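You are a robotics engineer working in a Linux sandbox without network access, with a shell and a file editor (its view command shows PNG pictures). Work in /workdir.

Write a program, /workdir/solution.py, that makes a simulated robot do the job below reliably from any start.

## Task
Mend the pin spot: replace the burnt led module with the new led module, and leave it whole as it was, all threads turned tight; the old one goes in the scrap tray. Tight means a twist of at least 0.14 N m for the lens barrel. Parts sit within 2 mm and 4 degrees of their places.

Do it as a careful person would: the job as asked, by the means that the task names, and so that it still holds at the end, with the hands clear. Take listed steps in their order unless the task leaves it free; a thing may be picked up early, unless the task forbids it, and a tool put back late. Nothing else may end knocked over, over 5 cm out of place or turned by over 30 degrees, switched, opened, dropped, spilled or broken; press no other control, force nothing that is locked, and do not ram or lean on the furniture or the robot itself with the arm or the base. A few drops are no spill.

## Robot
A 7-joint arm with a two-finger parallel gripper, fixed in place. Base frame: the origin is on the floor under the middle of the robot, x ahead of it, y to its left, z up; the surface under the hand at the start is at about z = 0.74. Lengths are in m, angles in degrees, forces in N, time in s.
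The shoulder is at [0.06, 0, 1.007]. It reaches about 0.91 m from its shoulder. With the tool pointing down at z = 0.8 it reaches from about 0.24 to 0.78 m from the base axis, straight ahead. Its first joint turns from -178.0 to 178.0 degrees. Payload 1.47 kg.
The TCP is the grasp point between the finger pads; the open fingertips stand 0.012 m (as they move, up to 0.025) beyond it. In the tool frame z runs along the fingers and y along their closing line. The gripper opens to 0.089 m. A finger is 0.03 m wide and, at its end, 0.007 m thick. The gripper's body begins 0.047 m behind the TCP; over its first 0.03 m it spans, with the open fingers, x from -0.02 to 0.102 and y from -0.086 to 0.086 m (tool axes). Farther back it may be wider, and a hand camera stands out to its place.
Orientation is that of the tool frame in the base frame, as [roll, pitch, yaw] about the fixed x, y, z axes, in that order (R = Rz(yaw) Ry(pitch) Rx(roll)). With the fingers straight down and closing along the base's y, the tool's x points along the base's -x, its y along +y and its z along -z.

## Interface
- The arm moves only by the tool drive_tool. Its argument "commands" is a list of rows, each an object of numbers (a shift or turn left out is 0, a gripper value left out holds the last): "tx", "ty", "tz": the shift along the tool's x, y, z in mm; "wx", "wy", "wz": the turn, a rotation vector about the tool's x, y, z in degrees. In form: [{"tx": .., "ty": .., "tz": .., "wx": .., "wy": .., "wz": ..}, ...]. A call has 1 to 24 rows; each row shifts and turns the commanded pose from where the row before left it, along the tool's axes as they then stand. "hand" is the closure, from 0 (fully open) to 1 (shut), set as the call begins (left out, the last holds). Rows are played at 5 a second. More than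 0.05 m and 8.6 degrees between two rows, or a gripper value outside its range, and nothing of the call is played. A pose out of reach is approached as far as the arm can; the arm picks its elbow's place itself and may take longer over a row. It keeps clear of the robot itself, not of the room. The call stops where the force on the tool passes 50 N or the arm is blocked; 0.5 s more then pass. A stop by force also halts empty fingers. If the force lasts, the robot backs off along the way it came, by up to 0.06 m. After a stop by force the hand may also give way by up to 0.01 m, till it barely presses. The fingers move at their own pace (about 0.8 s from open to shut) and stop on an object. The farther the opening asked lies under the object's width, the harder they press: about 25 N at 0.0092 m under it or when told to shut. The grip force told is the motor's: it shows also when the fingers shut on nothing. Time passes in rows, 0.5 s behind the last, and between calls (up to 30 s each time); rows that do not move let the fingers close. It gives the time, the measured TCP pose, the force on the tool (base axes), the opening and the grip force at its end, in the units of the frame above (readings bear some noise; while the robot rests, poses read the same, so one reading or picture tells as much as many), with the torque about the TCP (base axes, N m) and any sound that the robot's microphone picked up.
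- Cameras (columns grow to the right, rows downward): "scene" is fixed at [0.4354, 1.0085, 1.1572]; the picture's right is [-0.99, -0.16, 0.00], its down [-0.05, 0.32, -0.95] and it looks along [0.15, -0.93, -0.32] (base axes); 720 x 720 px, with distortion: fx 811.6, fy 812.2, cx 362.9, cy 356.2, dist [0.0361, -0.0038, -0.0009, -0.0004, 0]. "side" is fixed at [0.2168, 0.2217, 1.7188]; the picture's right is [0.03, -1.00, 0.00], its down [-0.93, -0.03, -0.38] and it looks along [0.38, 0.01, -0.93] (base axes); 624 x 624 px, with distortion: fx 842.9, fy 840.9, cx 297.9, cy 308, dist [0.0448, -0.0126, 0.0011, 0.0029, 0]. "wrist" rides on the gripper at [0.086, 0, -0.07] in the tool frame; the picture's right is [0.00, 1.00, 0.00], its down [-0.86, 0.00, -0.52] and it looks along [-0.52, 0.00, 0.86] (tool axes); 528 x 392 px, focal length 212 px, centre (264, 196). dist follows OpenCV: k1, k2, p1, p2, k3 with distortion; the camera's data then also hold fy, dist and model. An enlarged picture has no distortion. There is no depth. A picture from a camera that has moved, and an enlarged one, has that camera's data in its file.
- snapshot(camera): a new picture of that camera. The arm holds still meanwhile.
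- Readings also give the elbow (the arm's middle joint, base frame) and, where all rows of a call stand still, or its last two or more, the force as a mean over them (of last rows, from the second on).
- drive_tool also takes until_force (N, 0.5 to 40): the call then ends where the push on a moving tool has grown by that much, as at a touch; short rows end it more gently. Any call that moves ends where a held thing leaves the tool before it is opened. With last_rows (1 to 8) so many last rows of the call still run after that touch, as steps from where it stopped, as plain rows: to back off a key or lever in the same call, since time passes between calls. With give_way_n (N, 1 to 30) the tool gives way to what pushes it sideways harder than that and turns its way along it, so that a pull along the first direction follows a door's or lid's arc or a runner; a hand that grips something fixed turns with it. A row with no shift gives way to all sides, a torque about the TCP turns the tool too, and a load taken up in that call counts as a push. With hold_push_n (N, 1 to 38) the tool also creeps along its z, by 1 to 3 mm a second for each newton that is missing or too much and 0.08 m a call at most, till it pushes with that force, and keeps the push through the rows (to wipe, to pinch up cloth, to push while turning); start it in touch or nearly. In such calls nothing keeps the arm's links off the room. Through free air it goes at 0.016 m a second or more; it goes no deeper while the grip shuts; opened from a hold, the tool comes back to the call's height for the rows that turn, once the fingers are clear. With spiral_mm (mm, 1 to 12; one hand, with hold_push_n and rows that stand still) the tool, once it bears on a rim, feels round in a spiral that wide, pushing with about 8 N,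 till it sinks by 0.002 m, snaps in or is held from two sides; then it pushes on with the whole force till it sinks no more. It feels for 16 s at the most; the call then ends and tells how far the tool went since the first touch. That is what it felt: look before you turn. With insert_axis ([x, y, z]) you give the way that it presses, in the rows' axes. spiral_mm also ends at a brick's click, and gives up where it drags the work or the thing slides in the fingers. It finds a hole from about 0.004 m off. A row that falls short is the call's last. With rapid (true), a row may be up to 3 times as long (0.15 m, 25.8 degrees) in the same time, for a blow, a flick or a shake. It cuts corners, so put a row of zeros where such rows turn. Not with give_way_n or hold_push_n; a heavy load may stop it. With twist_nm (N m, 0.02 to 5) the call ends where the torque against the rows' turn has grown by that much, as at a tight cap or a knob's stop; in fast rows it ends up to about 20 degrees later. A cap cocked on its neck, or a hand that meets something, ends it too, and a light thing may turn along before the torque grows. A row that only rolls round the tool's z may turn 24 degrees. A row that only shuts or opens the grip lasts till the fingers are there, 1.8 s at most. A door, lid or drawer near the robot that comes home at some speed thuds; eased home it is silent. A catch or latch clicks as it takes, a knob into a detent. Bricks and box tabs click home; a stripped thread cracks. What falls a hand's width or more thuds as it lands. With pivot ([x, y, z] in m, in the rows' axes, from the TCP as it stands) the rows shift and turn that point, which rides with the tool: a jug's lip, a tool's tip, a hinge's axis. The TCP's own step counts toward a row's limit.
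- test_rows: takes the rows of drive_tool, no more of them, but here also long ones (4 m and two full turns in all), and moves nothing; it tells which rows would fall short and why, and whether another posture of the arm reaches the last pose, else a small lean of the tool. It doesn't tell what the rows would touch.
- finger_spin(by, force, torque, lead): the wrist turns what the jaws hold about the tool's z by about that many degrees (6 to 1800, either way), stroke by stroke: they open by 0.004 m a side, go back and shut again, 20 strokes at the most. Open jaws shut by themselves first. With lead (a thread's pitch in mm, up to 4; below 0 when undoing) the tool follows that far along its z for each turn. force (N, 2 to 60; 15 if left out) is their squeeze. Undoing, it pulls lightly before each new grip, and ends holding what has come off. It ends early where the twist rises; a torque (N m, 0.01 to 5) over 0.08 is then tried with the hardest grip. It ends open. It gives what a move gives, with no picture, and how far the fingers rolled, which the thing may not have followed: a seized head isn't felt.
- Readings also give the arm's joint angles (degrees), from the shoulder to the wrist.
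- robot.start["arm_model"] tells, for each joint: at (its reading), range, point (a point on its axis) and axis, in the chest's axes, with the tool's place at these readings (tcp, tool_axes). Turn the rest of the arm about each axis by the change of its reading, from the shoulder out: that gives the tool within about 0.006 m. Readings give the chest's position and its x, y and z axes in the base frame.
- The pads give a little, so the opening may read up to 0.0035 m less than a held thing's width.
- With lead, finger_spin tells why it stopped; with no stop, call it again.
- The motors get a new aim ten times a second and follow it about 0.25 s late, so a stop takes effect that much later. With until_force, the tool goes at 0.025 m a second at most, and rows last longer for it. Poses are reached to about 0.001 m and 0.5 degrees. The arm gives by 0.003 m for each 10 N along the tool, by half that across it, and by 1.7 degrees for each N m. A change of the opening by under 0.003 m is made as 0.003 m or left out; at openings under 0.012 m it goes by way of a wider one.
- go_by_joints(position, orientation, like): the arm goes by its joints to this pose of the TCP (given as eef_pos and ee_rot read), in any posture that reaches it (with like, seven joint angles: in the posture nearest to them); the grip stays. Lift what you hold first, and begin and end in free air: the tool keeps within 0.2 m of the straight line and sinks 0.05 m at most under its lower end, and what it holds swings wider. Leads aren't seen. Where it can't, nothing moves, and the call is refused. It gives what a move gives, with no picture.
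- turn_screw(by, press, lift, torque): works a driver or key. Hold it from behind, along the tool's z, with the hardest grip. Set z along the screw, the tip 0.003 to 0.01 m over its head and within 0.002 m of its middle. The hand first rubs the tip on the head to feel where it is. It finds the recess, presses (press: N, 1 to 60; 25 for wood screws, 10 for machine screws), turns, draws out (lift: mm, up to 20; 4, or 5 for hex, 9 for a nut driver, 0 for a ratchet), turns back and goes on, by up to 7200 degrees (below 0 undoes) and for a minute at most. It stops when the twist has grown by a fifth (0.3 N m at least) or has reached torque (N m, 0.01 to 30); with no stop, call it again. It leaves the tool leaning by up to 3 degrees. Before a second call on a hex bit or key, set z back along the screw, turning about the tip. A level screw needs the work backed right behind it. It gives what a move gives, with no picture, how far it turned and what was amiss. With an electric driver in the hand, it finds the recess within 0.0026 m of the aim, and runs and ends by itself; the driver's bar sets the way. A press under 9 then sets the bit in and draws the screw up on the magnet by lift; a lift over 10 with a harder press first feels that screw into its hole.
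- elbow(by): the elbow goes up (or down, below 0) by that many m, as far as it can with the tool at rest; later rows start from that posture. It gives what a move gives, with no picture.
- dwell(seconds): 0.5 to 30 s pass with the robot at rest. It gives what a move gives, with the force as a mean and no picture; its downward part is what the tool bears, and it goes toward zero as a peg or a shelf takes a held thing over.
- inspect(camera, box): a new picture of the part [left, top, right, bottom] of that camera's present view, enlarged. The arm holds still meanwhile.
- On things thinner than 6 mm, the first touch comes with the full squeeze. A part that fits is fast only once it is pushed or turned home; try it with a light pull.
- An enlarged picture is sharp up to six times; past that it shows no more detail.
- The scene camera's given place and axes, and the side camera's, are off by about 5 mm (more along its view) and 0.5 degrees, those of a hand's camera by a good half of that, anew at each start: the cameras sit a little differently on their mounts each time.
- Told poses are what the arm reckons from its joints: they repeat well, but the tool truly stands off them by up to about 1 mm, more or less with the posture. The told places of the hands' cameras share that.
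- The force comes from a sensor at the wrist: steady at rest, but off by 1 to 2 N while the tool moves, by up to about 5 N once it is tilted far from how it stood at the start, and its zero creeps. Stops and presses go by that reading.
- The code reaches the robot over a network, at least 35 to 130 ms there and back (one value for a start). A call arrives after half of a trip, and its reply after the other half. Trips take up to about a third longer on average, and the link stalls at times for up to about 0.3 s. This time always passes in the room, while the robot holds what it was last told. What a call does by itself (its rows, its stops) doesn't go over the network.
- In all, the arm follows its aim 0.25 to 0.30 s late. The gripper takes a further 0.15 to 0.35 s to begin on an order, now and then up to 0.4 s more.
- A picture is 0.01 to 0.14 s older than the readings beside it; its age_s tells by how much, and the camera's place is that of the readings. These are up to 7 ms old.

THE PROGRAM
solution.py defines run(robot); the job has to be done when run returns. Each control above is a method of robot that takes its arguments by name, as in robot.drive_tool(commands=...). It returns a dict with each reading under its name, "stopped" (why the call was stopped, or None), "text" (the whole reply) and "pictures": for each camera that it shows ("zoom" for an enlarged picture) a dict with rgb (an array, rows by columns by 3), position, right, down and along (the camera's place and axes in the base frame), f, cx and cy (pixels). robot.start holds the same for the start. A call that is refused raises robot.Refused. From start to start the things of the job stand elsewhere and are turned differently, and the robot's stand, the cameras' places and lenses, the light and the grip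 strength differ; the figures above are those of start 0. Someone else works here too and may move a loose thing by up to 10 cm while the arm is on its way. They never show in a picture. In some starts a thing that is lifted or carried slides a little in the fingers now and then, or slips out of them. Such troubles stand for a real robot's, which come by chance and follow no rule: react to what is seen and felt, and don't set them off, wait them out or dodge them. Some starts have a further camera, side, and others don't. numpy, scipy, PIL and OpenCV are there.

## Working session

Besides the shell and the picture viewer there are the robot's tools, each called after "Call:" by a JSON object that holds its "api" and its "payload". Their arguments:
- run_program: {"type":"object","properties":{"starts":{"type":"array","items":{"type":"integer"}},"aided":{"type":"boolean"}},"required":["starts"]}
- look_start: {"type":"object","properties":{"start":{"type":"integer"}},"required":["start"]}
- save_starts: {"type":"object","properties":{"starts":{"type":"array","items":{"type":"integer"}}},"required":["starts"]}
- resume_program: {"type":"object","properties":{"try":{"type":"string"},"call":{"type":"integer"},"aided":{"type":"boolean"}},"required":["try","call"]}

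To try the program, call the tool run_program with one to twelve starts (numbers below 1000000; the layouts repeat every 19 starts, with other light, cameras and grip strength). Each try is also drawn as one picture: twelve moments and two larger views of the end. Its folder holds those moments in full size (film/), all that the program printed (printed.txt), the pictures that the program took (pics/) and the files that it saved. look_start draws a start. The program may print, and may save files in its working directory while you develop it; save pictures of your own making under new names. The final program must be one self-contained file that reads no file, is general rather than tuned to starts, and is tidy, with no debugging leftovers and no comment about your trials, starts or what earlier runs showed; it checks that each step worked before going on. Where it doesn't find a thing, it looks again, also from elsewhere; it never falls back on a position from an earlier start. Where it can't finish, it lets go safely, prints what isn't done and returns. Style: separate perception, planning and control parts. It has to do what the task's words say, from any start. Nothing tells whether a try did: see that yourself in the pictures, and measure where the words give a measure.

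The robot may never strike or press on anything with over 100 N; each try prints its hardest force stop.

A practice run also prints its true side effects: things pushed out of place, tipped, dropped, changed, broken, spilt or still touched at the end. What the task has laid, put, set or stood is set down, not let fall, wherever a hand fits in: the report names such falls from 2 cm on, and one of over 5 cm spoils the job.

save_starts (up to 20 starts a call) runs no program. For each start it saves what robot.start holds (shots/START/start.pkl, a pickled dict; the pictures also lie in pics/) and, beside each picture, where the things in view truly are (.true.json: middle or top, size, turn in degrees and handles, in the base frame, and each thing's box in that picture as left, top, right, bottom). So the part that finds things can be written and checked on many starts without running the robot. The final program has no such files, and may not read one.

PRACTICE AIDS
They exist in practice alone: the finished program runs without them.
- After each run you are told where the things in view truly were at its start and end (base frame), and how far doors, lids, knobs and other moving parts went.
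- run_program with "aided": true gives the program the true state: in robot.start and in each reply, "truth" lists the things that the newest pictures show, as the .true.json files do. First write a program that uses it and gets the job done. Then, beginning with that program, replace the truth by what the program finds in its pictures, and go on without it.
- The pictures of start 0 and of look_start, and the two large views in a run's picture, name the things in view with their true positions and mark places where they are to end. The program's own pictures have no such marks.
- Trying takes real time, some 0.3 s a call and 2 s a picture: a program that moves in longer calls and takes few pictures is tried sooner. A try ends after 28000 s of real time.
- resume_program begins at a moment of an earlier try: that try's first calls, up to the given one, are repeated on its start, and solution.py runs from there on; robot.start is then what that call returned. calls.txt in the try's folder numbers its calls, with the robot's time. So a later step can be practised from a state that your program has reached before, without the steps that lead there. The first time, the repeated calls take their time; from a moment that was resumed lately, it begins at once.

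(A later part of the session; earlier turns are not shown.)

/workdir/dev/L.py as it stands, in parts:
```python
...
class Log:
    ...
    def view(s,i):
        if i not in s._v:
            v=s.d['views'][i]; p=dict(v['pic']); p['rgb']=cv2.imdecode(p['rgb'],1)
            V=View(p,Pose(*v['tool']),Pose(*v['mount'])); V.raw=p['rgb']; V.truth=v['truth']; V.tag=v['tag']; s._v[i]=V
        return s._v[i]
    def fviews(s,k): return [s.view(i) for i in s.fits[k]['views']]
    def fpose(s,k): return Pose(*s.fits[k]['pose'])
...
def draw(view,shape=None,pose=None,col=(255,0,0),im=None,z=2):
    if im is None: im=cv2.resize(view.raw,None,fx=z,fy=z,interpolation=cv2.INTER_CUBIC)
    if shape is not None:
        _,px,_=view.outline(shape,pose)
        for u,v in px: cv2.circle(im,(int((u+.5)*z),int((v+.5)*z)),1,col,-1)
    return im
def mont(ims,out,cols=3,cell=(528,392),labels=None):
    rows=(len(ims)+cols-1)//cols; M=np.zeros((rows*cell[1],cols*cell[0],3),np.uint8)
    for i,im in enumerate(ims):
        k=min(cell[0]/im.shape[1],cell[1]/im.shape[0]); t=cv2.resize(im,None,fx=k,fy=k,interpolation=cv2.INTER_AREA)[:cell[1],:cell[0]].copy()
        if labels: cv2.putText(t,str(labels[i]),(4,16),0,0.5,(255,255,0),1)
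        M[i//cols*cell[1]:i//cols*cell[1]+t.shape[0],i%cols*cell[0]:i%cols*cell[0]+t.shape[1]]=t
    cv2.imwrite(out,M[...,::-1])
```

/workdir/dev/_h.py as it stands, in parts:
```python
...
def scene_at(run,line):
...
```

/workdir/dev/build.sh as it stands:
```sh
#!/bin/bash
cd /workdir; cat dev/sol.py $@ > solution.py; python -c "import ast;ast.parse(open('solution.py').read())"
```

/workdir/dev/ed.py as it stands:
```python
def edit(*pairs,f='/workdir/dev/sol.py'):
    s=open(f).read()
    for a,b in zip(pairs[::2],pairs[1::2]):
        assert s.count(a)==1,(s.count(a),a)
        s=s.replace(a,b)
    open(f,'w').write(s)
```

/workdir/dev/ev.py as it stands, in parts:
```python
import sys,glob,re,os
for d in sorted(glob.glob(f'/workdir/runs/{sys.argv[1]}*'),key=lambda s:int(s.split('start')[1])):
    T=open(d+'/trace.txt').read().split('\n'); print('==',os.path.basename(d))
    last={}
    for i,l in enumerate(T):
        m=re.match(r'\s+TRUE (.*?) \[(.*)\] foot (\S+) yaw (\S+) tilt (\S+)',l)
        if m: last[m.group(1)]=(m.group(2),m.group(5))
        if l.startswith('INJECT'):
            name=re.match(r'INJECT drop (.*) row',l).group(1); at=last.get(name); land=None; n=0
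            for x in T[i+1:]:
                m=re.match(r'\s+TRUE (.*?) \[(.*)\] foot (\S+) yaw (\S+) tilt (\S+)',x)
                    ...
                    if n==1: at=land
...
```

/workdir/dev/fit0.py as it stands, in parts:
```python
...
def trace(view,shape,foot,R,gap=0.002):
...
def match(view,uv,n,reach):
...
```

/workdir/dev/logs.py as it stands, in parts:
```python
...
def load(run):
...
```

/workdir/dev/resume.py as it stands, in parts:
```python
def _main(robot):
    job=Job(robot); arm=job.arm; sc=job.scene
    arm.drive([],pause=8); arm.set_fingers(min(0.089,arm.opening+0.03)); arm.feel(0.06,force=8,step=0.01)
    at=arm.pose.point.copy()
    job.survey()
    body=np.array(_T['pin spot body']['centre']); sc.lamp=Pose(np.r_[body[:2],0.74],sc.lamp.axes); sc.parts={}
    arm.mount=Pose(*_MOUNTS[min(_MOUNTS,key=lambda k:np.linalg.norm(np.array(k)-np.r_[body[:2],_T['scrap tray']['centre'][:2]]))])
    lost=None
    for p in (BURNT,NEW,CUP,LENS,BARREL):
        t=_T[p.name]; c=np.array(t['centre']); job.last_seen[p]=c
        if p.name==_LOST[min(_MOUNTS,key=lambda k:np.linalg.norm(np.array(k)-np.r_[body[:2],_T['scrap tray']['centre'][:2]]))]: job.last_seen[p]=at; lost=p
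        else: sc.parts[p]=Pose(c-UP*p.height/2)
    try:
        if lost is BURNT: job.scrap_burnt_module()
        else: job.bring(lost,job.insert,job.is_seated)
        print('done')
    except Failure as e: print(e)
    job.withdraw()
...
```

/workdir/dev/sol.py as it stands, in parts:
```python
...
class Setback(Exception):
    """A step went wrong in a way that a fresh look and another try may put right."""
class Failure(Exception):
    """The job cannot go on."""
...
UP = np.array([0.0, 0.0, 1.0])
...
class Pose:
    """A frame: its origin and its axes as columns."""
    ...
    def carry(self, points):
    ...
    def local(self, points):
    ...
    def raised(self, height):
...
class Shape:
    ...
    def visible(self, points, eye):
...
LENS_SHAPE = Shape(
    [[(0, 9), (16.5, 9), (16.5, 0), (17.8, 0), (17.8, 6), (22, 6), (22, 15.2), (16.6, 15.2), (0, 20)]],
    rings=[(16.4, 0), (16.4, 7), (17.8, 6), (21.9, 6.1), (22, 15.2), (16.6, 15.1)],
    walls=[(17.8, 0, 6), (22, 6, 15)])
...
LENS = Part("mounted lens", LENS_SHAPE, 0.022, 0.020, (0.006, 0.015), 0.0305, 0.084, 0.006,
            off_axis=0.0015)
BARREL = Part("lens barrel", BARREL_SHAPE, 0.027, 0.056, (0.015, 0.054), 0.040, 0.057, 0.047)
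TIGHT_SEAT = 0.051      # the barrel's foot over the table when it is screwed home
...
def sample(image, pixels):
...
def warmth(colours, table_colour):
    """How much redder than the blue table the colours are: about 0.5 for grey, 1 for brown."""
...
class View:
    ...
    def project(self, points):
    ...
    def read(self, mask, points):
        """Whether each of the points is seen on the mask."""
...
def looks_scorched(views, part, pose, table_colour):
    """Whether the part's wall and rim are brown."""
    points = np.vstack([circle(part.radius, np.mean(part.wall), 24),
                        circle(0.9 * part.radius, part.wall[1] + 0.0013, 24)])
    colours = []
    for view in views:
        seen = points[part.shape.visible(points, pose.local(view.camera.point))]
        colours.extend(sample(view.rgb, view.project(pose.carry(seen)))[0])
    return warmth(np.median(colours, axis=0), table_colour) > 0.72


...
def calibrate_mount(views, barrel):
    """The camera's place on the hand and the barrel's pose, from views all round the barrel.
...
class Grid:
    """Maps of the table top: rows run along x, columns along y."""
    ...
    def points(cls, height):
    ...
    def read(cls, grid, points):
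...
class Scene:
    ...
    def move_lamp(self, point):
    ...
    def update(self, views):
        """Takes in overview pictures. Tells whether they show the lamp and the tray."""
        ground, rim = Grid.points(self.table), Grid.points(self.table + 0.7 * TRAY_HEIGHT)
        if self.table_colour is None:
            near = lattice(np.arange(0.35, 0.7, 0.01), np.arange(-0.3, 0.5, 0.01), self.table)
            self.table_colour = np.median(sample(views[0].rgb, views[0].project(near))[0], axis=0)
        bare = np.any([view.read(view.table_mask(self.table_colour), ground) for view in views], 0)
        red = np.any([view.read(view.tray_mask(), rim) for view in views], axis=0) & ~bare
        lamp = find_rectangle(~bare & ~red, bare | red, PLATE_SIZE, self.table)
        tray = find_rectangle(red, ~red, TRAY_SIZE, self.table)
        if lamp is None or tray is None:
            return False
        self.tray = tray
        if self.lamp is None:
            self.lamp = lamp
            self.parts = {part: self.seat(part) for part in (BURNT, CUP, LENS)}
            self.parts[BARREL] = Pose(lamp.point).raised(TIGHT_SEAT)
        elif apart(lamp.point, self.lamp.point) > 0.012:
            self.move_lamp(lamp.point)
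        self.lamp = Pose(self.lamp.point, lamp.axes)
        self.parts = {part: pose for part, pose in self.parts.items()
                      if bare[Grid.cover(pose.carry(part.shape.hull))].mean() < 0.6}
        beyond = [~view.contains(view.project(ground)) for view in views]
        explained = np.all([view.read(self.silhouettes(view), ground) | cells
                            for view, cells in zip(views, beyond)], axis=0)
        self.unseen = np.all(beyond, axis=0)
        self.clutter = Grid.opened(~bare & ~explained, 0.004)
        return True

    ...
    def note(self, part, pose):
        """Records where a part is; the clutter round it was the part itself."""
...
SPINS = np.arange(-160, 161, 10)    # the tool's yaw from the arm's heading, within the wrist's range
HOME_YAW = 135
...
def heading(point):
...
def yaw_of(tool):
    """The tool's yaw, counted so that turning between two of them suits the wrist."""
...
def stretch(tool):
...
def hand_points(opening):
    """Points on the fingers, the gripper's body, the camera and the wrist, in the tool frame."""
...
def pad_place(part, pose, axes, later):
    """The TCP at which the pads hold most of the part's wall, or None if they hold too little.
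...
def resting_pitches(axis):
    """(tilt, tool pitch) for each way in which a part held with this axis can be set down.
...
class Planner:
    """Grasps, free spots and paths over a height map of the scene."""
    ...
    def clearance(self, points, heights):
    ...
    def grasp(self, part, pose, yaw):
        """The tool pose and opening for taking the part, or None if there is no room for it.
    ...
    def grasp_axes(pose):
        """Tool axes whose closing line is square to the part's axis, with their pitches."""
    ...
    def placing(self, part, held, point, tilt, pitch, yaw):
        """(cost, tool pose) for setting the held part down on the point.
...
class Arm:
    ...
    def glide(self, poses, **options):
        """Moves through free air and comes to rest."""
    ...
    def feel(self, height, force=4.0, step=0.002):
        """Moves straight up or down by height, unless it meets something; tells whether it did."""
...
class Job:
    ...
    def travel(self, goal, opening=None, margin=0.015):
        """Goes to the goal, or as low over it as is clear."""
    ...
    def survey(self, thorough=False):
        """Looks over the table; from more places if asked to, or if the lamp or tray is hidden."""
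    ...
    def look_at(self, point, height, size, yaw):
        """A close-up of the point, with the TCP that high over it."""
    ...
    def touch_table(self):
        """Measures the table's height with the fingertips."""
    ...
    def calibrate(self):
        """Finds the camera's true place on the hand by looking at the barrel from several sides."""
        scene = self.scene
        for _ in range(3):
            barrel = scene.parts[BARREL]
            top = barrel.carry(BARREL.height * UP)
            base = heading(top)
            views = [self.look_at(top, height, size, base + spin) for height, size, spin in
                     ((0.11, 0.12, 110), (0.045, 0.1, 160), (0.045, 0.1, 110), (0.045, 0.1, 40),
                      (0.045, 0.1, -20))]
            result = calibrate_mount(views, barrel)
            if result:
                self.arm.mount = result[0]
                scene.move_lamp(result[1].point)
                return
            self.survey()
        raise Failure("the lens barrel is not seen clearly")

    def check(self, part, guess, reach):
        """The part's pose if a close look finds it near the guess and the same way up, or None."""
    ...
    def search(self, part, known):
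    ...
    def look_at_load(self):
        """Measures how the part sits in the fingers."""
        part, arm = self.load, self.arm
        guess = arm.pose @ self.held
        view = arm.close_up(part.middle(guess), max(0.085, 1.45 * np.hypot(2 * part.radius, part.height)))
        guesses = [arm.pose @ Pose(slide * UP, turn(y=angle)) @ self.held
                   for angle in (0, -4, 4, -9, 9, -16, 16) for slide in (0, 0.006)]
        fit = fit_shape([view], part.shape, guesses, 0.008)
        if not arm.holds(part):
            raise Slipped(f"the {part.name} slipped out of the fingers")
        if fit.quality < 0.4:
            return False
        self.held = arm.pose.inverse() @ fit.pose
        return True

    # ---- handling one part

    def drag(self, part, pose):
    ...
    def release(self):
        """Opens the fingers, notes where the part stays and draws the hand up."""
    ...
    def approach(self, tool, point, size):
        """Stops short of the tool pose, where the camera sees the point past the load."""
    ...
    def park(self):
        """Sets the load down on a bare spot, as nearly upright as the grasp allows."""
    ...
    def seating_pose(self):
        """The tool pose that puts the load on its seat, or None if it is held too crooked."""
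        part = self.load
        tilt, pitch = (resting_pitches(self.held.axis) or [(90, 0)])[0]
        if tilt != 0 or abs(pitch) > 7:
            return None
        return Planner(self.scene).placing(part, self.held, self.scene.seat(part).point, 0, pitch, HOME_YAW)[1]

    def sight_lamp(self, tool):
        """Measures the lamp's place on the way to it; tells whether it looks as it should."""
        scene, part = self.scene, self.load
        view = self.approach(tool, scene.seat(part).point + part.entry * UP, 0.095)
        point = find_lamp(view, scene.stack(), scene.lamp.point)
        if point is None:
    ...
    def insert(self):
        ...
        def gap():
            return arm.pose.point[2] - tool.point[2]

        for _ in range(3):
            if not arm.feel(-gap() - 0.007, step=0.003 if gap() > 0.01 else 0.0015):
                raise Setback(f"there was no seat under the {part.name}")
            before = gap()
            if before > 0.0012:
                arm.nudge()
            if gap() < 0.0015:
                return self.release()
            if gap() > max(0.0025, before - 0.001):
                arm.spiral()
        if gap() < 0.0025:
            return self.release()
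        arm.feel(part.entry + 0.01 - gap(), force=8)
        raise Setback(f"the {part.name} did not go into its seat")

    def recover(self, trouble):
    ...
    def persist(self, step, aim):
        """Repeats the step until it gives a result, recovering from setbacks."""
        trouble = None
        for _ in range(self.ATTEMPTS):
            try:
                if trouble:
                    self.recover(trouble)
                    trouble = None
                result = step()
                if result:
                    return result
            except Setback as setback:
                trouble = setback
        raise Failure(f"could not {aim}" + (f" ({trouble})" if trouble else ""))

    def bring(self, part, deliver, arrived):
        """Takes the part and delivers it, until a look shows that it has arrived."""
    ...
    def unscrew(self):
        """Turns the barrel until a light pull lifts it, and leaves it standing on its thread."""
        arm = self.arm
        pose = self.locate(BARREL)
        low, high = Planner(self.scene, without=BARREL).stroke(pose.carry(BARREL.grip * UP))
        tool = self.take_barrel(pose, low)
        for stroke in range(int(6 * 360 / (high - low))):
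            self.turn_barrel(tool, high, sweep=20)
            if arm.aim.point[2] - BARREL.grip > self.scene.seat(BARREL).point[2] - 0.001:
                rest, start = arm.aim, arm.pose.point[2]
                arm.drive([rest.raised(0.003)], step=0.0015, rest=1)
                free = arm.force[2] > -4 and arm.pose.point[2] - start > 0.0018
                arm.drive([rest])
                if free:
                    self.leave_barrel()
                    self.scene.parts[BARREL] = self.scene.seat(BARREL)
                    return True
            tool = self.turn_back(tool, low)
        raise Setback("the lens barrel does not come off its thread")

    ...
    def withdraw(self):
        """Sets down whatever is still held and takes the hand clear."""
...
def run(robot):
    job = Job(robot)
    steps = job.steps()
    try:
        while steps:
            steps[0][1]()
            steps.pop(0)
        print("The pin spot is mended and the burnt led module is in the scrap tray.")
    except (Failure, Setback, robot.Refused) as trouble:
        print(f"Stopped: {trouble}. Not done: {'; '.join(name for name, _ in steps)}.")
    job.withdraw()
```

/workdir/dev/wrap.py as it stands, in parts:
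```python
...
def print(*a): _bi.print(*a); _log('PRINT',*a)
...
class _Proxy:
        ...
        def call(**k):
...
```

```bash
cd /workdir/dev; grep -nE "FIT|INJECT|PRINT|drag<|TRUE (mounted|refl)|pick<" ../runs/032_start54/trace.txt | grep -v "follow_route\|calib\|q 0.[0-5]" | sed -E 's/ Tz.*//; s/ off .*//' | cut -c1-150 | sed -n '12,62p'; python - <<'E'
from L import *
import re
l=Log('032_start54')
ks=[k for k,f in enumerate(l.fits) if f['shape']=='LENS_SHAPE' and f['q']>0.62 and 'examine' in f['tag']]
m=l.d['maps']
ims=[l.view(m[4]['views'][1]).raw,l.view(m[-1]['views'][1]).raw]+[draw(l.fviews(k)[0],LENS_SHAPE,l.fpose(k)) for k in (ks[0],ks[1],ks[3],ks[-1])]
mont(ims,'/workdir/v/h.png',cols=3,cell=(440,327))
E
```

```text
93:      TRUE reflector cup [0.391, 0.129, 0.763] foot 0.735 yaw -43.0 tilt 81
94:      TRUE mounted lens [0.419, 0.143, 0.761] foot 0.739 yaw 35.0 tilt 27
96:PRINT Trying again: the part slipped out of the fingers.
106:   FIT 8 examine<search<locate BARREL_SHAPE q 0.66 [0.3959 0.1306 0.7667] tilt 90.2
108:84 pick<take_apart 9 {'until_force': 5} 158.1 [0.4219, 0.1417, 0.7776] [179.9, 0.3, 24.0] F [0.2, -0.3, -0.2]
109:85 pick<take_apart 1 {'hand': 0.62} 159.3 [0.4219, 0.1417, 0.7777] [179.9, 0.2, 23.5] F [-0.3, -0.4, -0.1]
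110:      TRUE reflector cup [0.39, 0.129, 0.763] foot 0.735 yaw -41.0 tilt 80
111:      TRUE mounted lens [0.419, 0.143, 0.761] foot 0.739 yaw 34.0 tilt 26
112:86 pick<take_apart 4 {'until_force': 6} 160.7 [0.4214, 0.1416, 0.7891] [179.9, 0.2, 23.5] F [0.0, -0.1, -1.2]
113:      TRUE reflector cup [0.361, 0.122, 0.753] foot 0.74 yaw 0.0 tilt 0
114:      TRUE mounted lens [0.418, 0.143, 0.773] foot 0.751 yaw 34.0 tilt 26
116:INJECT drop lens barrel row 21 of 24
118:      TRUE mounted lens [0.515, -0.011, 0.776] foot 0.754 yaw 127.0 tilt 26
121:      TRUE mounted lens [0.517, -0.015, 0.761] foot 0.739 yaw 130.0 tilt 26
124:PRINT Trying again: the part slipped out of the fingers.
134:   FIT 9 examine<search<locate BARREL_SHAPE q 0.77 [ 0.5314 -0.037   0.7661] tilt 89.9
136:103 pick<take_apart 9 {'until_force': 5} 200.4 [0.518, -0.0127, 0.777] [-179.9, 0.0, 119.0] F [-0.2, -0.1, 0.0]
137:104 pick<take_apart 1 {'hand': 0.62} 201.8 [0.5179, -0.0128, 0.777] [-179.9, 0.0, 119.0] F [-0.6, -0.5, 0.0]
138:      TRUE mounted lens [0.517, -0.015, 0.76] foot 0.739 yaw 130.0 tilt 24
139:105 pick<take_apart 4 {'until_force': 6} 203.2 [0.5179, -0.0135, 0.7885] [-179.9, 0.0, 119.0] F [-0.3, -0.4, -1.4]
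140:      TRUE mounted lens [0.517, -0.015, 0.772] foot 0.751 yaw 130.0 tilt 24
143:      TRUE mounted lens [0.6, -0.072, 0.777] foot 0.755 yaw 166.0 tilt 24
146:      TRUE mounted lens [0.55, -0.048, 0.772] foot 0.751 yaw 166.0 tilt 24
149:   FIT 10 look_at_load<set_down<park BARREL_SHAPE q 0.73 [ 0.5749 -0.0576  0.778 ] tilt 90.0
151:      TRUE mounted lens [0.55, -0.047, 0.77] foot 0.748 yaw 166.0 tilt 24
154:      TRUE mounted lens [0.55, -0.046, 0.76] foot 0.739 yaw 166.0 tilt 24
161:   FIT 11 examine<search<locate BARREL_SHAPE q 0.79 [ 0.5752 -0.0566  0.7665] tilt 89.9
163:120 travel<pick<take_apart 0  230.2 [0.588, -0.0451, 0.9205] [179.8, -62.1, -4.6] F [-0.5, -0.4, 0.1]
165:122 pick<take_apart 11 {'until_force': 5} 234.8 [0.5424, -0.0402, 0.7717] [-179.7, -61.7, -25.9] F [-0.4, -0.3, 0.2]
166:123 pick<take_apart 1 {'hand': 0.62} 236.2 [0.5424, -0.0403, 0.7717] [-179.7, -61.7, -25.9] F [-0.3, -0.5, 0.4]
167:      TRUE mounted lens [0.551, -0.046, 0.76] foot 0.739 yaw 166.0 tilt 24
168:124 pick<take_apart 4 {'until_force': 6} 237.7 [0.5424, -0.0405, 0.7829] [-179.7, -61.6, -25.9] F [-0.3, 0.1, -1.0]
169:      TRUE mounted lens [0.551, -0.046, 0.772] foot 0.75 yaw 166.0 tilt 24
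172:      TRUE mounted lens [0.599, -0.046, 0.908] foot 0.887 yaw -173.0 tilt 24
175:      TRUE mounted lens [0.764, 0.094, 0.75] foot 0.738 yaw -42.0 tilt 176
179:   FIT 12 look_at_load<set_down<park BARREL_SHAPE q 0.62 [ 0.5354 -0.0433  0.7499] tilt 0.7
190:   FIT 13 check<locate<take_apart BARREL_SHAPE q 0.87 [ 0.5358 -0.0448  0.74  ] tilt 0.1
205:   FIT 16 check<search<locate LENS_SHAPE q 0.60 [0.361  0.1218 0.7513] tilt 0.1
280:   FIT 34 check<search<locate LENS_SHAPE q 0.61 [0.361  0.1217 0.7516] tilt 0.1
345:   FIT 54 check<search<locate LENS_SHAPE q 0.87 [0.7628 0.0929 0.7608] tilt 175.5
348:   FIT 55 examine<search<locate LENS_SHAPE q 0.88 [0.763  0.0928 0.7605] tilt 174.9
350:324 drag<pick<take_apart 24 {'until_force': 2} 658.3 [0.7672, 0.0943, 0.7879] [-179.8, 14.8, 167.5] F [0.2, 0.0, 0.3]
351:      TRUE mounted lens [0.763, 0.094, 0.75] foot 0.738 yaw -42.0 tilt 175
352:325 drag<pick<take_apart 16 {'hold_push_n': 3} 662.1 [0.7292, 0.0934, 0.7789] [-179.9, 15.0, 167.5] F [0.1, -0.3, -0.5]
353:      TRUE mounted lens [0.762, 0.093, 0.751] foot 0.734 yaw -43.0 tilt 165
354:326 drag<pick<take_apart 5 {'until_force': 8} 663.8 [0.7297, 0.0938, 0.8009] [-180.0, 15.0, 167.4] F [0.0, -0.2, -0.4]
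355:      TRUE mounted lens [0.764, 0.093, 0.75] foot 0.738 yaw -42.0 tilt 176
356:PRINT Trying again: the mounted lens had to be drawn clear first.
374:   FIT 58 examine<search<locate LENS_SHAPE q 0.88 [0.763  0.093  0.7603] tilt 175.1
376:350 drag<pick<take_apart 24 {'until_force': 2} 716.2 [0.7676, 0.0922, 0.7879] [179.8, 14.8, 167.5] F [-0.1, -0.3, 0.3]
377:      TRUE mounted lens [0.764, 0.094, 0.75] foot 0.738 yaw -42.0 tilt 176
```

View /workdir/v/h.png

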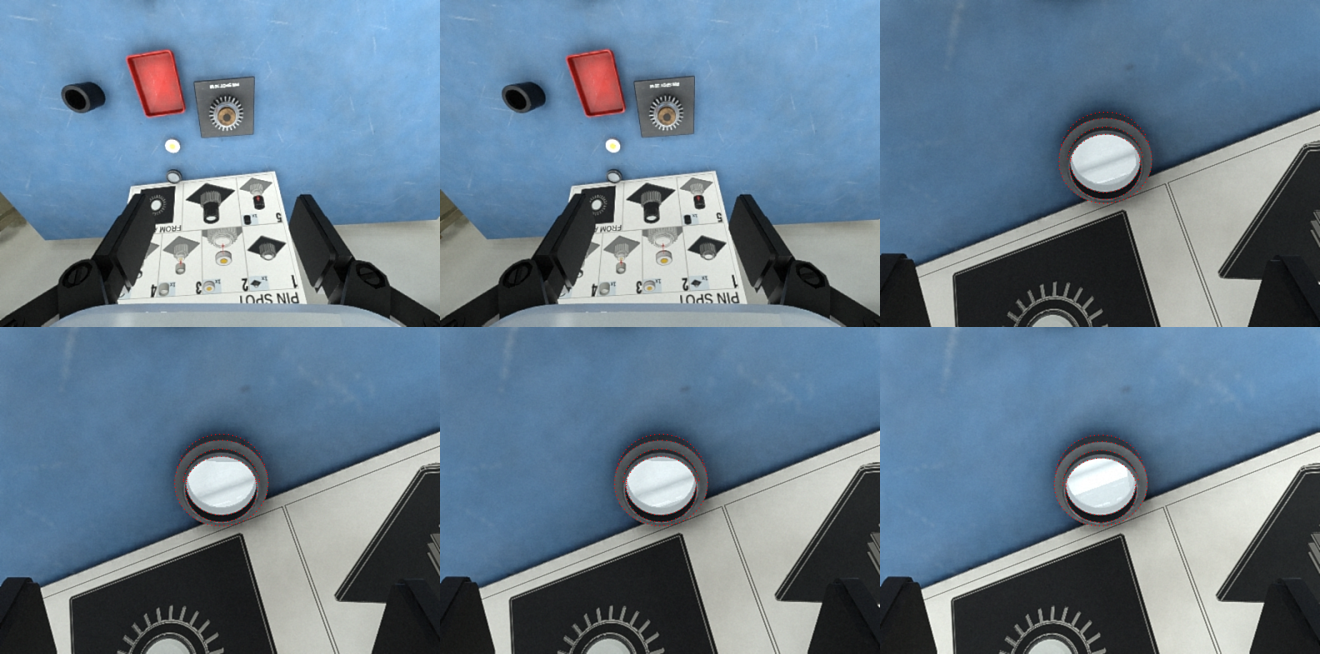

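```bash
cd /workdir/dev; cat > _k.py <<'E'
import glob,re,os,sys
import numpy as np
for d in sorted(sum([glob.glob(f'/workdir/runs/{p}_*') for p in sys.argv[1:]],[]),key=lambda s:int(s.split('start')[1])):
    T=open(d+'/trace.txt').read().split('\n'); last={}; call=''; prev=''; quiet=99; out=[]
    for l in T:
        if re.match(r'\d+ ',l): prev=call; call=l; quiet+=1
        if l.startswith('INJECT') or 'left the tool' in l: quiet=0
        m=re.match(r'\s+TRUE (.*?) (\[.*?\])',l)
        if m:
            n=m.group(1); c=np.array(eval(m.group(2)))
            if n in last and quiet>8:
                w=float(re.search(r' w (\S+) (\S+)',call).group(2)); p=np.array(eval(re.findall(r'\[[^]]*\]',call)[0]))
                if np.linalg.norm(c-last[n])>0.012 and abs(c[2]-last[n][2])<0.003 and (w<5 or np.linalg.norm(p-c)>0.06) and 'drag' not in call: out.append((n.split()[0],round(float(np.linalg.norm(c-last[n])),3),call.split()[0],call.split()[1][13:40],'d %.2f'%np.linalg.norm(p-last[n])))
            last[n]=c
    nat=sum('left the tool' in l for l in T)-sum(l.startswith('INJECT') for l in T)
    if out or nat>0: print(os.path.basename(d),out,'slips',nat)
E
python _k.py 015 016 019 031 032
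```

```text
015_start3 [] slips 1
016_start10 [('new', 0.063, '144', 'travel<look_at', 'd 0.05')] slips 0
016_start13 [('reflector', 0.069, '170', 'travel<look_at', 'd 0.06'), ('reflector', 0.028, '172', 'travel<look_at', 'd 0.13')] slips 0
016_start17 [] slips 1
016_start20 [('new', 0.07, '144', 'travel<look_at', 'd 0.05')] slips 0
019_start27 [('burnt', 0.084, '145', 'travel<pick', 'd 0.04')] slips -3
031_start37 [('burnt', 0.03, '214', 'travel<pick', 'd 0.04')] slips -3
031_start38 [('new', 0.053, '149', 'travel<look_at', 'd 0.05')] slips -2
032_start56 [('lens', 0.092, '123', 'travel<survey', 'd 0.46')] slips -1
```

```bash
cd /workdir/dev; python - <<'E'
from ed import edit
edit('''MOST_STRETCH and spin < 163''','''MOST_STRETCH and spin < 173''',
'''                    for spin in SPINS for pitch in pitches]''','''                    for spin in (-170, *SPINS, 170) for pitch in pitches]''',
'''        cramped = self.clearance(points, self.wide) < 0.001
''','''        cramped = self.clearance(points, self.wide) < 0.001 or abs(spin_of(tool)) > 163
''',
'''def is_steep(tool):''','''def spin_of(tool):
    return yaw_of(tool) - heading(tool.point)


def is_steep(tool):''',
'''    spin = abs(yaw_of(tool) - heading(tool.point))
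''','''    spin = abs(spin_of(tool))
''',
'''wrist, heading(tool.point) - yaw_of(tool)]''','''wrist, -spin_of(tool)]''')
E
cat > _i.py <<'E'
from _h import *
l,sc,views,fk=scene_at('032_start54',376); pose=l.fpose(fk); part=LENS; sc.note(part,pose); pl=Planner(sc,without=part)
g=pl.grasp(part,pose,135); print(g and (g[0].point,yaw_of(g[0]),g[0].tilt,g[1]))
for axes,pitch in pl.grasp_axes(pose):
    axis=pose.axis@axes
    for tilt,later in resting_pitches(axis)[:1]:
        point=pad_place(part,pose,axes,later-pitch)
        if point is None: continue
        t=Pose(point,axes)
        if abs(spin_of(t))>155 and pitch<=0:
            H=hand_points(0.051);P=t.carry(H); c=P[:,2]-0.74-Grid.read(pl.close,P); print(round(spin_of(t)),pitch,'%.3f %.4f'%(stretch(t),c.min()),H[c.argmin()],P[c.argmin()])
print([(round(x,4),round(float(Grid.read(pl.close,np.array([x,0.125,0]))),3)) for x in np.arange(0.77,0.80,0.0025)])
E
python _i.py
```

```text
(array([0.7624, 0.0931, 0.7677]), np.float64(177.5257895289067), np.float64(175.12620020760036), 0.06)
-170 0 0.612 -0.0146 [-0.015  -0.0255  0.0224] [0.7862 0.0731 0.7474]
-170 -20 0.540 -0.0200 [-0.015  -0.0255  0.0224] [0.793  0.0756 0.7571]
-160 0 0.612 -0.0265 [-0.015  -0.0302  0.0224] [0.7914 0.0731 0.7478]
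-160 -20 0.543 -0.0374 [-0.015  -0.0325  0.0224] [0.7988 0.0748 0.7576]
160 0 0.612 -0.0178 [-0.015   0.0255  0.0224] [0.7843 0.1146 0.7469]
160 -20 0.545 -0.0228 [-0.015   0.0255  0.0224] [0.7922 0.1127 0.7571]
170 0 0.612 -0.0031 [-0.015   0.0255  0.0224] [0.7803 0.1177 0.7465]
170 -20 0.541 -0.0080 [-0.015   0.0255  0.0224] [0.7884 0.1174 0.7567]
[(np.float64(0.77), 0.0), (np.float64(0.7725), 0.0), (np.float64(0.775), 0.0), (np.float64(0.7775), 0.0), (np.float64(0.78), 0.0), (np.float64(0.7825), 0.007), (np.float64(0.785), 0.014), (np.float64(0.7875), 0.021), (np.float64(0.79), 0.027), (np.float64(0.7925), 0.034), (np.float64(0.795), 0.041), (np.float64(0.7975), 0.048), (np.float64(0.8), 0.055)]
```

```bash
cd /workdir/dev; python - <<'E'
from L import *
l=Log('032_start54'); v=l.d['views'][-1]; t=v['truth']
k=tuple(t['pin spot body']['centre'][:2]+t['scrap tray']['centre'][:2])
s=open('resume.py').read().replace("else: job.bring(lost,job.insert,job.is_seated)","else: job.bring(lost,job.park,job.is_parked)")
s+=f"_MOUNTS[{k!r}]=({v['mount'][0].tolist()},np.array({v['mount'][1].tolist()}))\n_LOST[{k!r}]='mounted lens'\n"
open('resume.py','w').write(s)
E
./build.sh dev/wrap.py dev/resume.py
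```

```text
(no output)
```

Call:
{"api": "resume_program", "payload": {"try": "032_start54", "call": 326, "aided": true}}

```text
start 54: the program ran to its end; ended at 816 s after 77 calls; force stops 0; side effects: none; picture: runs/033_start54/film.png
truly, at the start (base frame, m): new led module middle [0.669, 0.111, 0.747], turned -100.0 degrees; reflector cup middle [0.59, 0.25, 0.817], turned -90.0 degrees; mounted lens middle [0.59, 0.25, 0.834], turned -90.0 degrees; lens barrel middle [0.59, 0.25, 0.819], turned -90.0 degrees; burnt led module middle [0.59, 0.25, 0.801], turned -90.0 degrees; scrap top [0.528, 0.117, 0.744], turned 1.0 degrees; scrap tray middle [0.528, 0.117, 0.752], turned 1.0 degrees; pin spot body middle [0.59, 0.25, 0.769], turned -90.0 degrees
truly, at the end (base frame, m): new led module middle [0.669, 0.111, 0.747], turned -100.0 degrees; reflector cup middle [0.361, 0.122, 0.753], turned 0.0 degrees; mounted lens middle [0.55, -0.21, 0.75], turned -106.0 degrees; lens barrel middle [0.535, -0.044, 0.768], turned 140.0 degrees; burnt led module middle [0.59, 0.251, 0.801], turned -90.0 degrees; scrap top [0.527, 0.112, 0.744], turned 3.0 degrees; scrap tray middle [0.527, 0.112, 0.752], turned 3.0 degrees
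done
```

```bash
cd /workdir/dev; python ev.py 032 | grep -E "==|burnt" | grep -B1 burnt | grep -v "^--"; python ev.py 031 | grep -E "==|burnt" | grep -B1 burnt | grep -v "^--"; ls ../runs/032_start53; cat ../runs/032_start53/printed.txt | head
```

```text
== 032_start45
  line 268 burnt led module from ('0.556, 0.124, 0.79', '0') -> ('0.548, 0.082, 0.747', '0')
== 032_start49
  line 162 burnt led module from ('0.6, 0.146, 0.817', '0') -> ('0.603, 0.136, 0.757', '0')
  line 195 burnt led module from ('0.611, 0.096, 0.797', '1') -> ('0.612, 0.081, 0.747', '0')
  line 219 burnt led module from ('0.621, -0.103, 0.779', '0') -> ('0.609, -0.097, 0.751', '0')
== 032_start50
  line 217 burnt led module from ('0.64, -0.037, 0.792', '0') -> ('0.63, -0.059, 0.751', '0')
== 032_start51
  line 167 burnt led module from ('0.64, 0.101, 0.824', '0') -> ('0.881, -0.465, 0.758', '90')
== 032_start52
  line 162 burnt led module from ('0.612, -0.091, 0.792', '1') -> ('0.609, -0.076, 0.751', '0')
== 032_start53
  line 156 burnt led module from ('0.596, 0.123, 0.821', '0') -> ('0.606, 0.016, 0.747', '0')
  line 181 burnt led module from ('0.631, -0.134, 0.792', '0') -> ('0.622, -0.128, 0.751', '0')
== 031_start35
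  line 173 burnt led module from ('0.589, 0.25, 0.825', '0') -> ('0.541, 0.175, 0.758', '90')
  line 300 burnt led module from ('0.546, 0.023, 0.792', '90') -> ('0.534, 0.031, 0.747', '180')
== 031_start37
  line 179 burnt led module from ('0.664, 0.217, 0.808', '0') -> ('0.656, 0.205, 0.758', '90')
== 031_start42
  line 171 burnt led module from ('0.73, 0.096, 0.77', '1') -> ('0.73, 0.094, 0.751', '0')
== 031_start44
  line 163 burnt led module from ('0.647, 0.191, 0.814', '0') -> ('0.65, 0.165, 0.747', '0')
calls.txt
film
film.png
log.pkl
pics
printed.txt
solution.py
trace.txt
Trying again: the part slipped out of the fingers.
Trying again: the part slipped out of the fingers.
Trying again: the part slipped out of the fingers.
Trying again: the part slipped out of the fingers.
Trying again: the part slipped out of the fingers.
The pin spot is mended and the burnt led module is in the scrap tray.
```

```bash
cd /workdir/dev; python - <<'E'
from ed import edit
edit('''    colours = []
    for view in views:
        seen = points[part.shape.visible(points, pose.local(view.camera.point))]
        colours.extend(sample(view.rgb, view.project(pose.carry(seen)))[0])
    return warmth(np.median(colours, axis=0), table_colour) > 0.72
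''','''    colours = []
    for view in views:
        seen = part.shape.visible(points, pose.local(view.camera.point))
        colours.append(sample(view.rgb, view.project(pose.carry(points)))[0][seen])
    return warmth(np.median(np.vstack(colours), axis=0), table_colour) > 0.72
''',
'''        scene = self.scene
        for _ in range(3):
            barrel = scene.parts[BARREL]
            top = barrel.carry(BARREL.height * UP)
            base = heading(top)
            views = [self.look_at(top, height, size, base + spin) for height, size, spin in
                     ((0.11, 0.12, 110), (0.045, 0.1, 160), (0.045, 0.1, 110), (0.045, 0.1, 40),
                      (0.045, 0.1, -20))]
            result = calibrate_mount(views, barrel)
            if result:
                self.arm.mount = result[0]
                scene.move_lamp(result[1].point)
                return
            self.survey()
        raise Failure("the lens barrel is not seen clearly")
''','''        barrel = Pose(self.scene.lamp.point).raised(TIGHT_SEAT)
        top = barrel.carry(BARREL.height * UP)
        views = [self.look_at(top, 0.11, 0.12, heading(top) + 110)]
        views += [self.look_at(top, 0.045, 0.1, heading(top) + spin) for spin in (160, 110, 40, -20)]
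        result = calibrate_mount(views, barrel)
        if result is None:
            raise Setback("the lens barrel is not seen clearly")
        self.arm.mount, barrel = result
        self.scene.move_lamp(barrel.point)
''',
'''        """Repeats the step until it gives a result, recovering from setbacks."""''','''        """Gives the step's result; repeats it after a setback, and while it gives False."""''',
'''                if result:
                    return result
            except Setback''','''                if result is not False:
                    return result
            except Setback''',
'''        self.survey()
        self.persist(step, f"move the {part.name}")''','''        self.persist(self.survey, "look over the table")
        self.persist(step, f"move the {part.name}")''',
'''        self.survey()
        self.touch_table()
        self.calibrate()
''','''        self.persist(self.survey, "look over the table")
        self.persist(self.touch_table, "feel the table")
        self.persist(self.calibrate, "find the camera's place")
''',
'''                    self.scene.parts[BARREL] = self.scene.seat(BARREL)
                    return True
''','''                    self.scene.parts[BARREL] = self.scene.seat(BARREL)
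                    return
''',
'''.raised(TIGHT_SEAT)
                    return True
''','''.raised(TIGHT_SEAT)
                    return
''',
# seating
'''        """The tool pose that puts the load on its seat, or None if it is held too crooked."""
        part = self.load
        tilt, pitch = (resting_pitches(self.held.axis) or [(90, 0)])[0]
        if tilt != 0 or abs(pitch) > 7:
            return None
        return Planner(self.scene).placing(part, self.held, self.scene.seat(part).point, 0, pitch, HOME_YAW)[1]

    def sight_lamp(self, tool):
        """Measures the lamp's place on the way to it; tells whether it looks as it should."""
        scene, part = self.scene, self.load
        view = self.approach(tool, scene.seat(part).point + part.entry * UP, 0.095)
''','''        """The tool pose that puts the load on its seat."""
        part = self.load
        pitch = resting_pitches(self.held.axis)[0][1]
        seat = self.scene.seat(part).point
        tool = Planner(self.scene).placing(part, self.held, seat, 0, pitch, HOME_YAW)[1]
        if tool is None:
            raise Setback(f"there is no room to put the {part.name} in")
        return tool

    def holds_straight(self):
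        return self.held.tilt > 173

    def sight_lamp(self):
        """Measures the lamp's place on the way to it; tells whether it looks as it should."""
        scene, part = self.scene, self.load
        view = self.approach(self.seating_pose(), scene.seat(part).point + part.entry * UP, 0.095)
''',
'''        part, arm = self.load, self.arm
        tool = self.seating_pose()
        if tool is None:
            return self.park()
        if not self.sight_lamp(tool):
            self.survey()
            tool = self.seating_pose()
            if tool is None or not self.sight_lamp(tool):
                self.park()
                raise StackChanged
        self.travel(self.seating_pose().raised(part.entry), margin=0.008)
        tool = self.seating_pose() if self.look_at_load() else None
        if tool is None:
            return self.park()
        arm.glide(''','''        if self.holds_straight():
            if not self.sight_lamp():
                self.survey()
                if not self.sight_lamp():
                    self.park()
                    raise StackChanged
            self.travel(self.seating_pose().raised(self.load.entry), margin=0.008)
            if self.look_at_load() and self.holds_straight():
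                self.lower_onto_seat()
                self.release()
                return
        self.park()

    def lower_onto_seat(self):
        """Lowers the load by touch, easing it off any rim that it lands on."""
        part, arm, tool = self.load, self.arm, self.seating_pose()
        arm.glide(''',
'''            if gap() < 0.0015:
                return self.release()
''','''            if gap() < 0.0015:
                return
''',
'''        if gap() < 0.0025:
            return self.release()
        arm.feel(part.entry + 0.01 - gap(), force=8)
        raise Setback(f"the {part.name} did not go into its seat")
''','''        if gap() > 0.0025:
            arm.feel(part.entry + 0.01 - gap(), force=8)
            raise Setback(f"the {part.name} did not go into its seat")
''',
'''        print(f"Stopped: {trouble}. Not done: {'; '.join(name for name, _ in steps)}.")
    job.withdraw()''','''        print(f"Stopped: {trouble}. Not done: {'; '.join(name for name, _ in steps)}.")
    finally:
        job.withdraw()''')
E
awk 'length>100 {print FILENAME": "FNR": "length": "$0}' sol.py | cut -c8- ; python -m pyflakes sol.py 2>&1 | head
```

```text
 184: 102:     rings=[(22.05, -0.2), (18.4, 0.8), (18.4, 3.8), (8.8, 4), (18.6, 19.3), (18.9, 26.2), (22.1, 26)],
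 187: 103:     [[(0, 9), (16.5, 9), (16.5, 0), (17.8, 0), (17.8, 6), (22, 6), (22, 15.2), (16.6, 15.2), (0, 20)]],
 349: 103:         return np.concatenate([clarity * ((view.project(trial.carry(points)) - found) * normals).sum(1)
 376: 102:             fits.append(fit if len(views) == 1 else settle_on_edges(views, shape, fit.pose, freedoms))
 530: 104:             np.linalg.norm(other.middle(place) - middle) > 0.008 for other, place in self.parts.items())
 598: 101:         for blob in sorted((labels == label for label in range(1, count)), key=np.sum, reverse=True):
 611: 101: SPINS = np.arange(-160, 161, 10)    # the tool's yaw from the arm's heading, within the wrist's range
 692: 102:     points.append(lattice(np.linspace(0.02, 0.105, 9), np.linspace(-0.05, 0.05, 11), [-0.047, -0.09]))
 700: 107:     leans = np.array([turn_vector(tool_axes(yaw).T @ pose.axes) for yaw, pose in zip(yaws, (start, goal))])
 702: 104:     return Pose(weights @ [start.point, goal.point], tool_axes(weights @ yaws) @ turn(*weights @ leans))
 718: 106:     held = ((np.abs(offsets[..., 0]) < 0.014) & (offsets[..., 2] < 0) & (offsets[..., 2] > -0.03)).mean(1)
 742: 106:         heights = np.where(tent, np.minimum(2.75 * Grid.depth(scene.clutter), 0.28), 0.06 * scene.clutter)
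 777: 104:             while stretch(pose.raised(lift(pose))) > MOST_STRETCH and apart(pose.point, SHOULDER) > 0.5:
 785: 107:         return [pose.raised(lift) for pose, lift in zip(poses[::3], eased[::3])] + [goal.raised(lifts[-1])]
 817: 101:         """The tool pose for pressing on a part that is hemmed in, and the shift toward more room."""
 825: 105:         tools = [Pose(top - 0.01 * way, tool_axes(heading(top) + spin, pitch)) @ Pose(-fingertip(0) * UP)
 877: 109:         return all(self.cost(Pose(point, tool_axes(heading(spot), STEEP)), FULL_OPENING, heading(spot)) < 100
 935: 103:             self.cut_short(self.robot.go_by_joints(position=list(pose.point), orientation=list(angles),
 955: 105:             count = int(np.ceil(max(np.linalg.norm(shift) / step, np.linalg.norm(twist) / sweep) - 1e-3))
 1010: 110:         self.wide_view = View(self.robot.snapshot(camera="wrist")["pictures"]["wrist"], self.pose, self.mount)
 1018: 101:         middle = np.clip(wide.centre + wide.focal * np.array([x, y]) / depth, half, wide.size - half)
 1020: 107:         return View(self.robot.inspect(camera="wrist", box=box)["pictures"]["zoom"], self.pose, self.mount)
 1047: 101:             # The wrist has to pass its straight position, which only a move by the joints does well.
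 1067: 101:         route = Planner(self.scene).route(arm.aim, goal, body, margin) if self.scene.lamp else [goal]
 1089: 109:         spot, _ = Planner(scene).free_spot(NEW, Pose(NEW.grip * UP, turn(x=180)), scene.lamp.point, HOME_YAW)
 1104: 101:         views += [self.look_at(top, 0.045, 0.1, heading(top) + spin) for spin in (160, 110, 40, -20)]
 1123: 105:         views = [self.look_at(point + 0.02 * UP, 0.1, 0.15, heading(point) + spin) for spin in (150, 30)]
 1166: 107:         nooks += [*scene.tray.carry(lattice([-0.025, 0.025], 0, 0)), *scene.lamp.carry(circle(0.06, 0, 6))]
 1181: 106:         view = arm.close_up(part.middle(guess), max(0.085, 1.45 * np.hypot(2 * part.radius, part.height)))
 1237: 102:         over = max(0.0, point[2] + 0.015 - (tool @ self.held).carry(self.load.shape.hull)[:, 2].min())
 1266: 111:         point, tool = Planner(scene).free_spot(self.load, self.held, self.arm.pose.point, yaw_of(self.arm.aim))
 1394: 109:         return middle[2] < self.scene.table + TRAY_HEIGHT and view.read(view.tray_mask(), floor).mean() > 0.5
 1398: 109:         return pose.tilt < 3 and apart(pose.point, seat) < part.off_axis and pose.point[2] - seat[2] < 0.0017
 1422: 113:         self.arm.drive([self.arm.aim, tool], sweep=20, pause=5, hand=self.arm.closure(2 * BARREL.radius + 0.012))
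python3.13: No module named pyflakes
```

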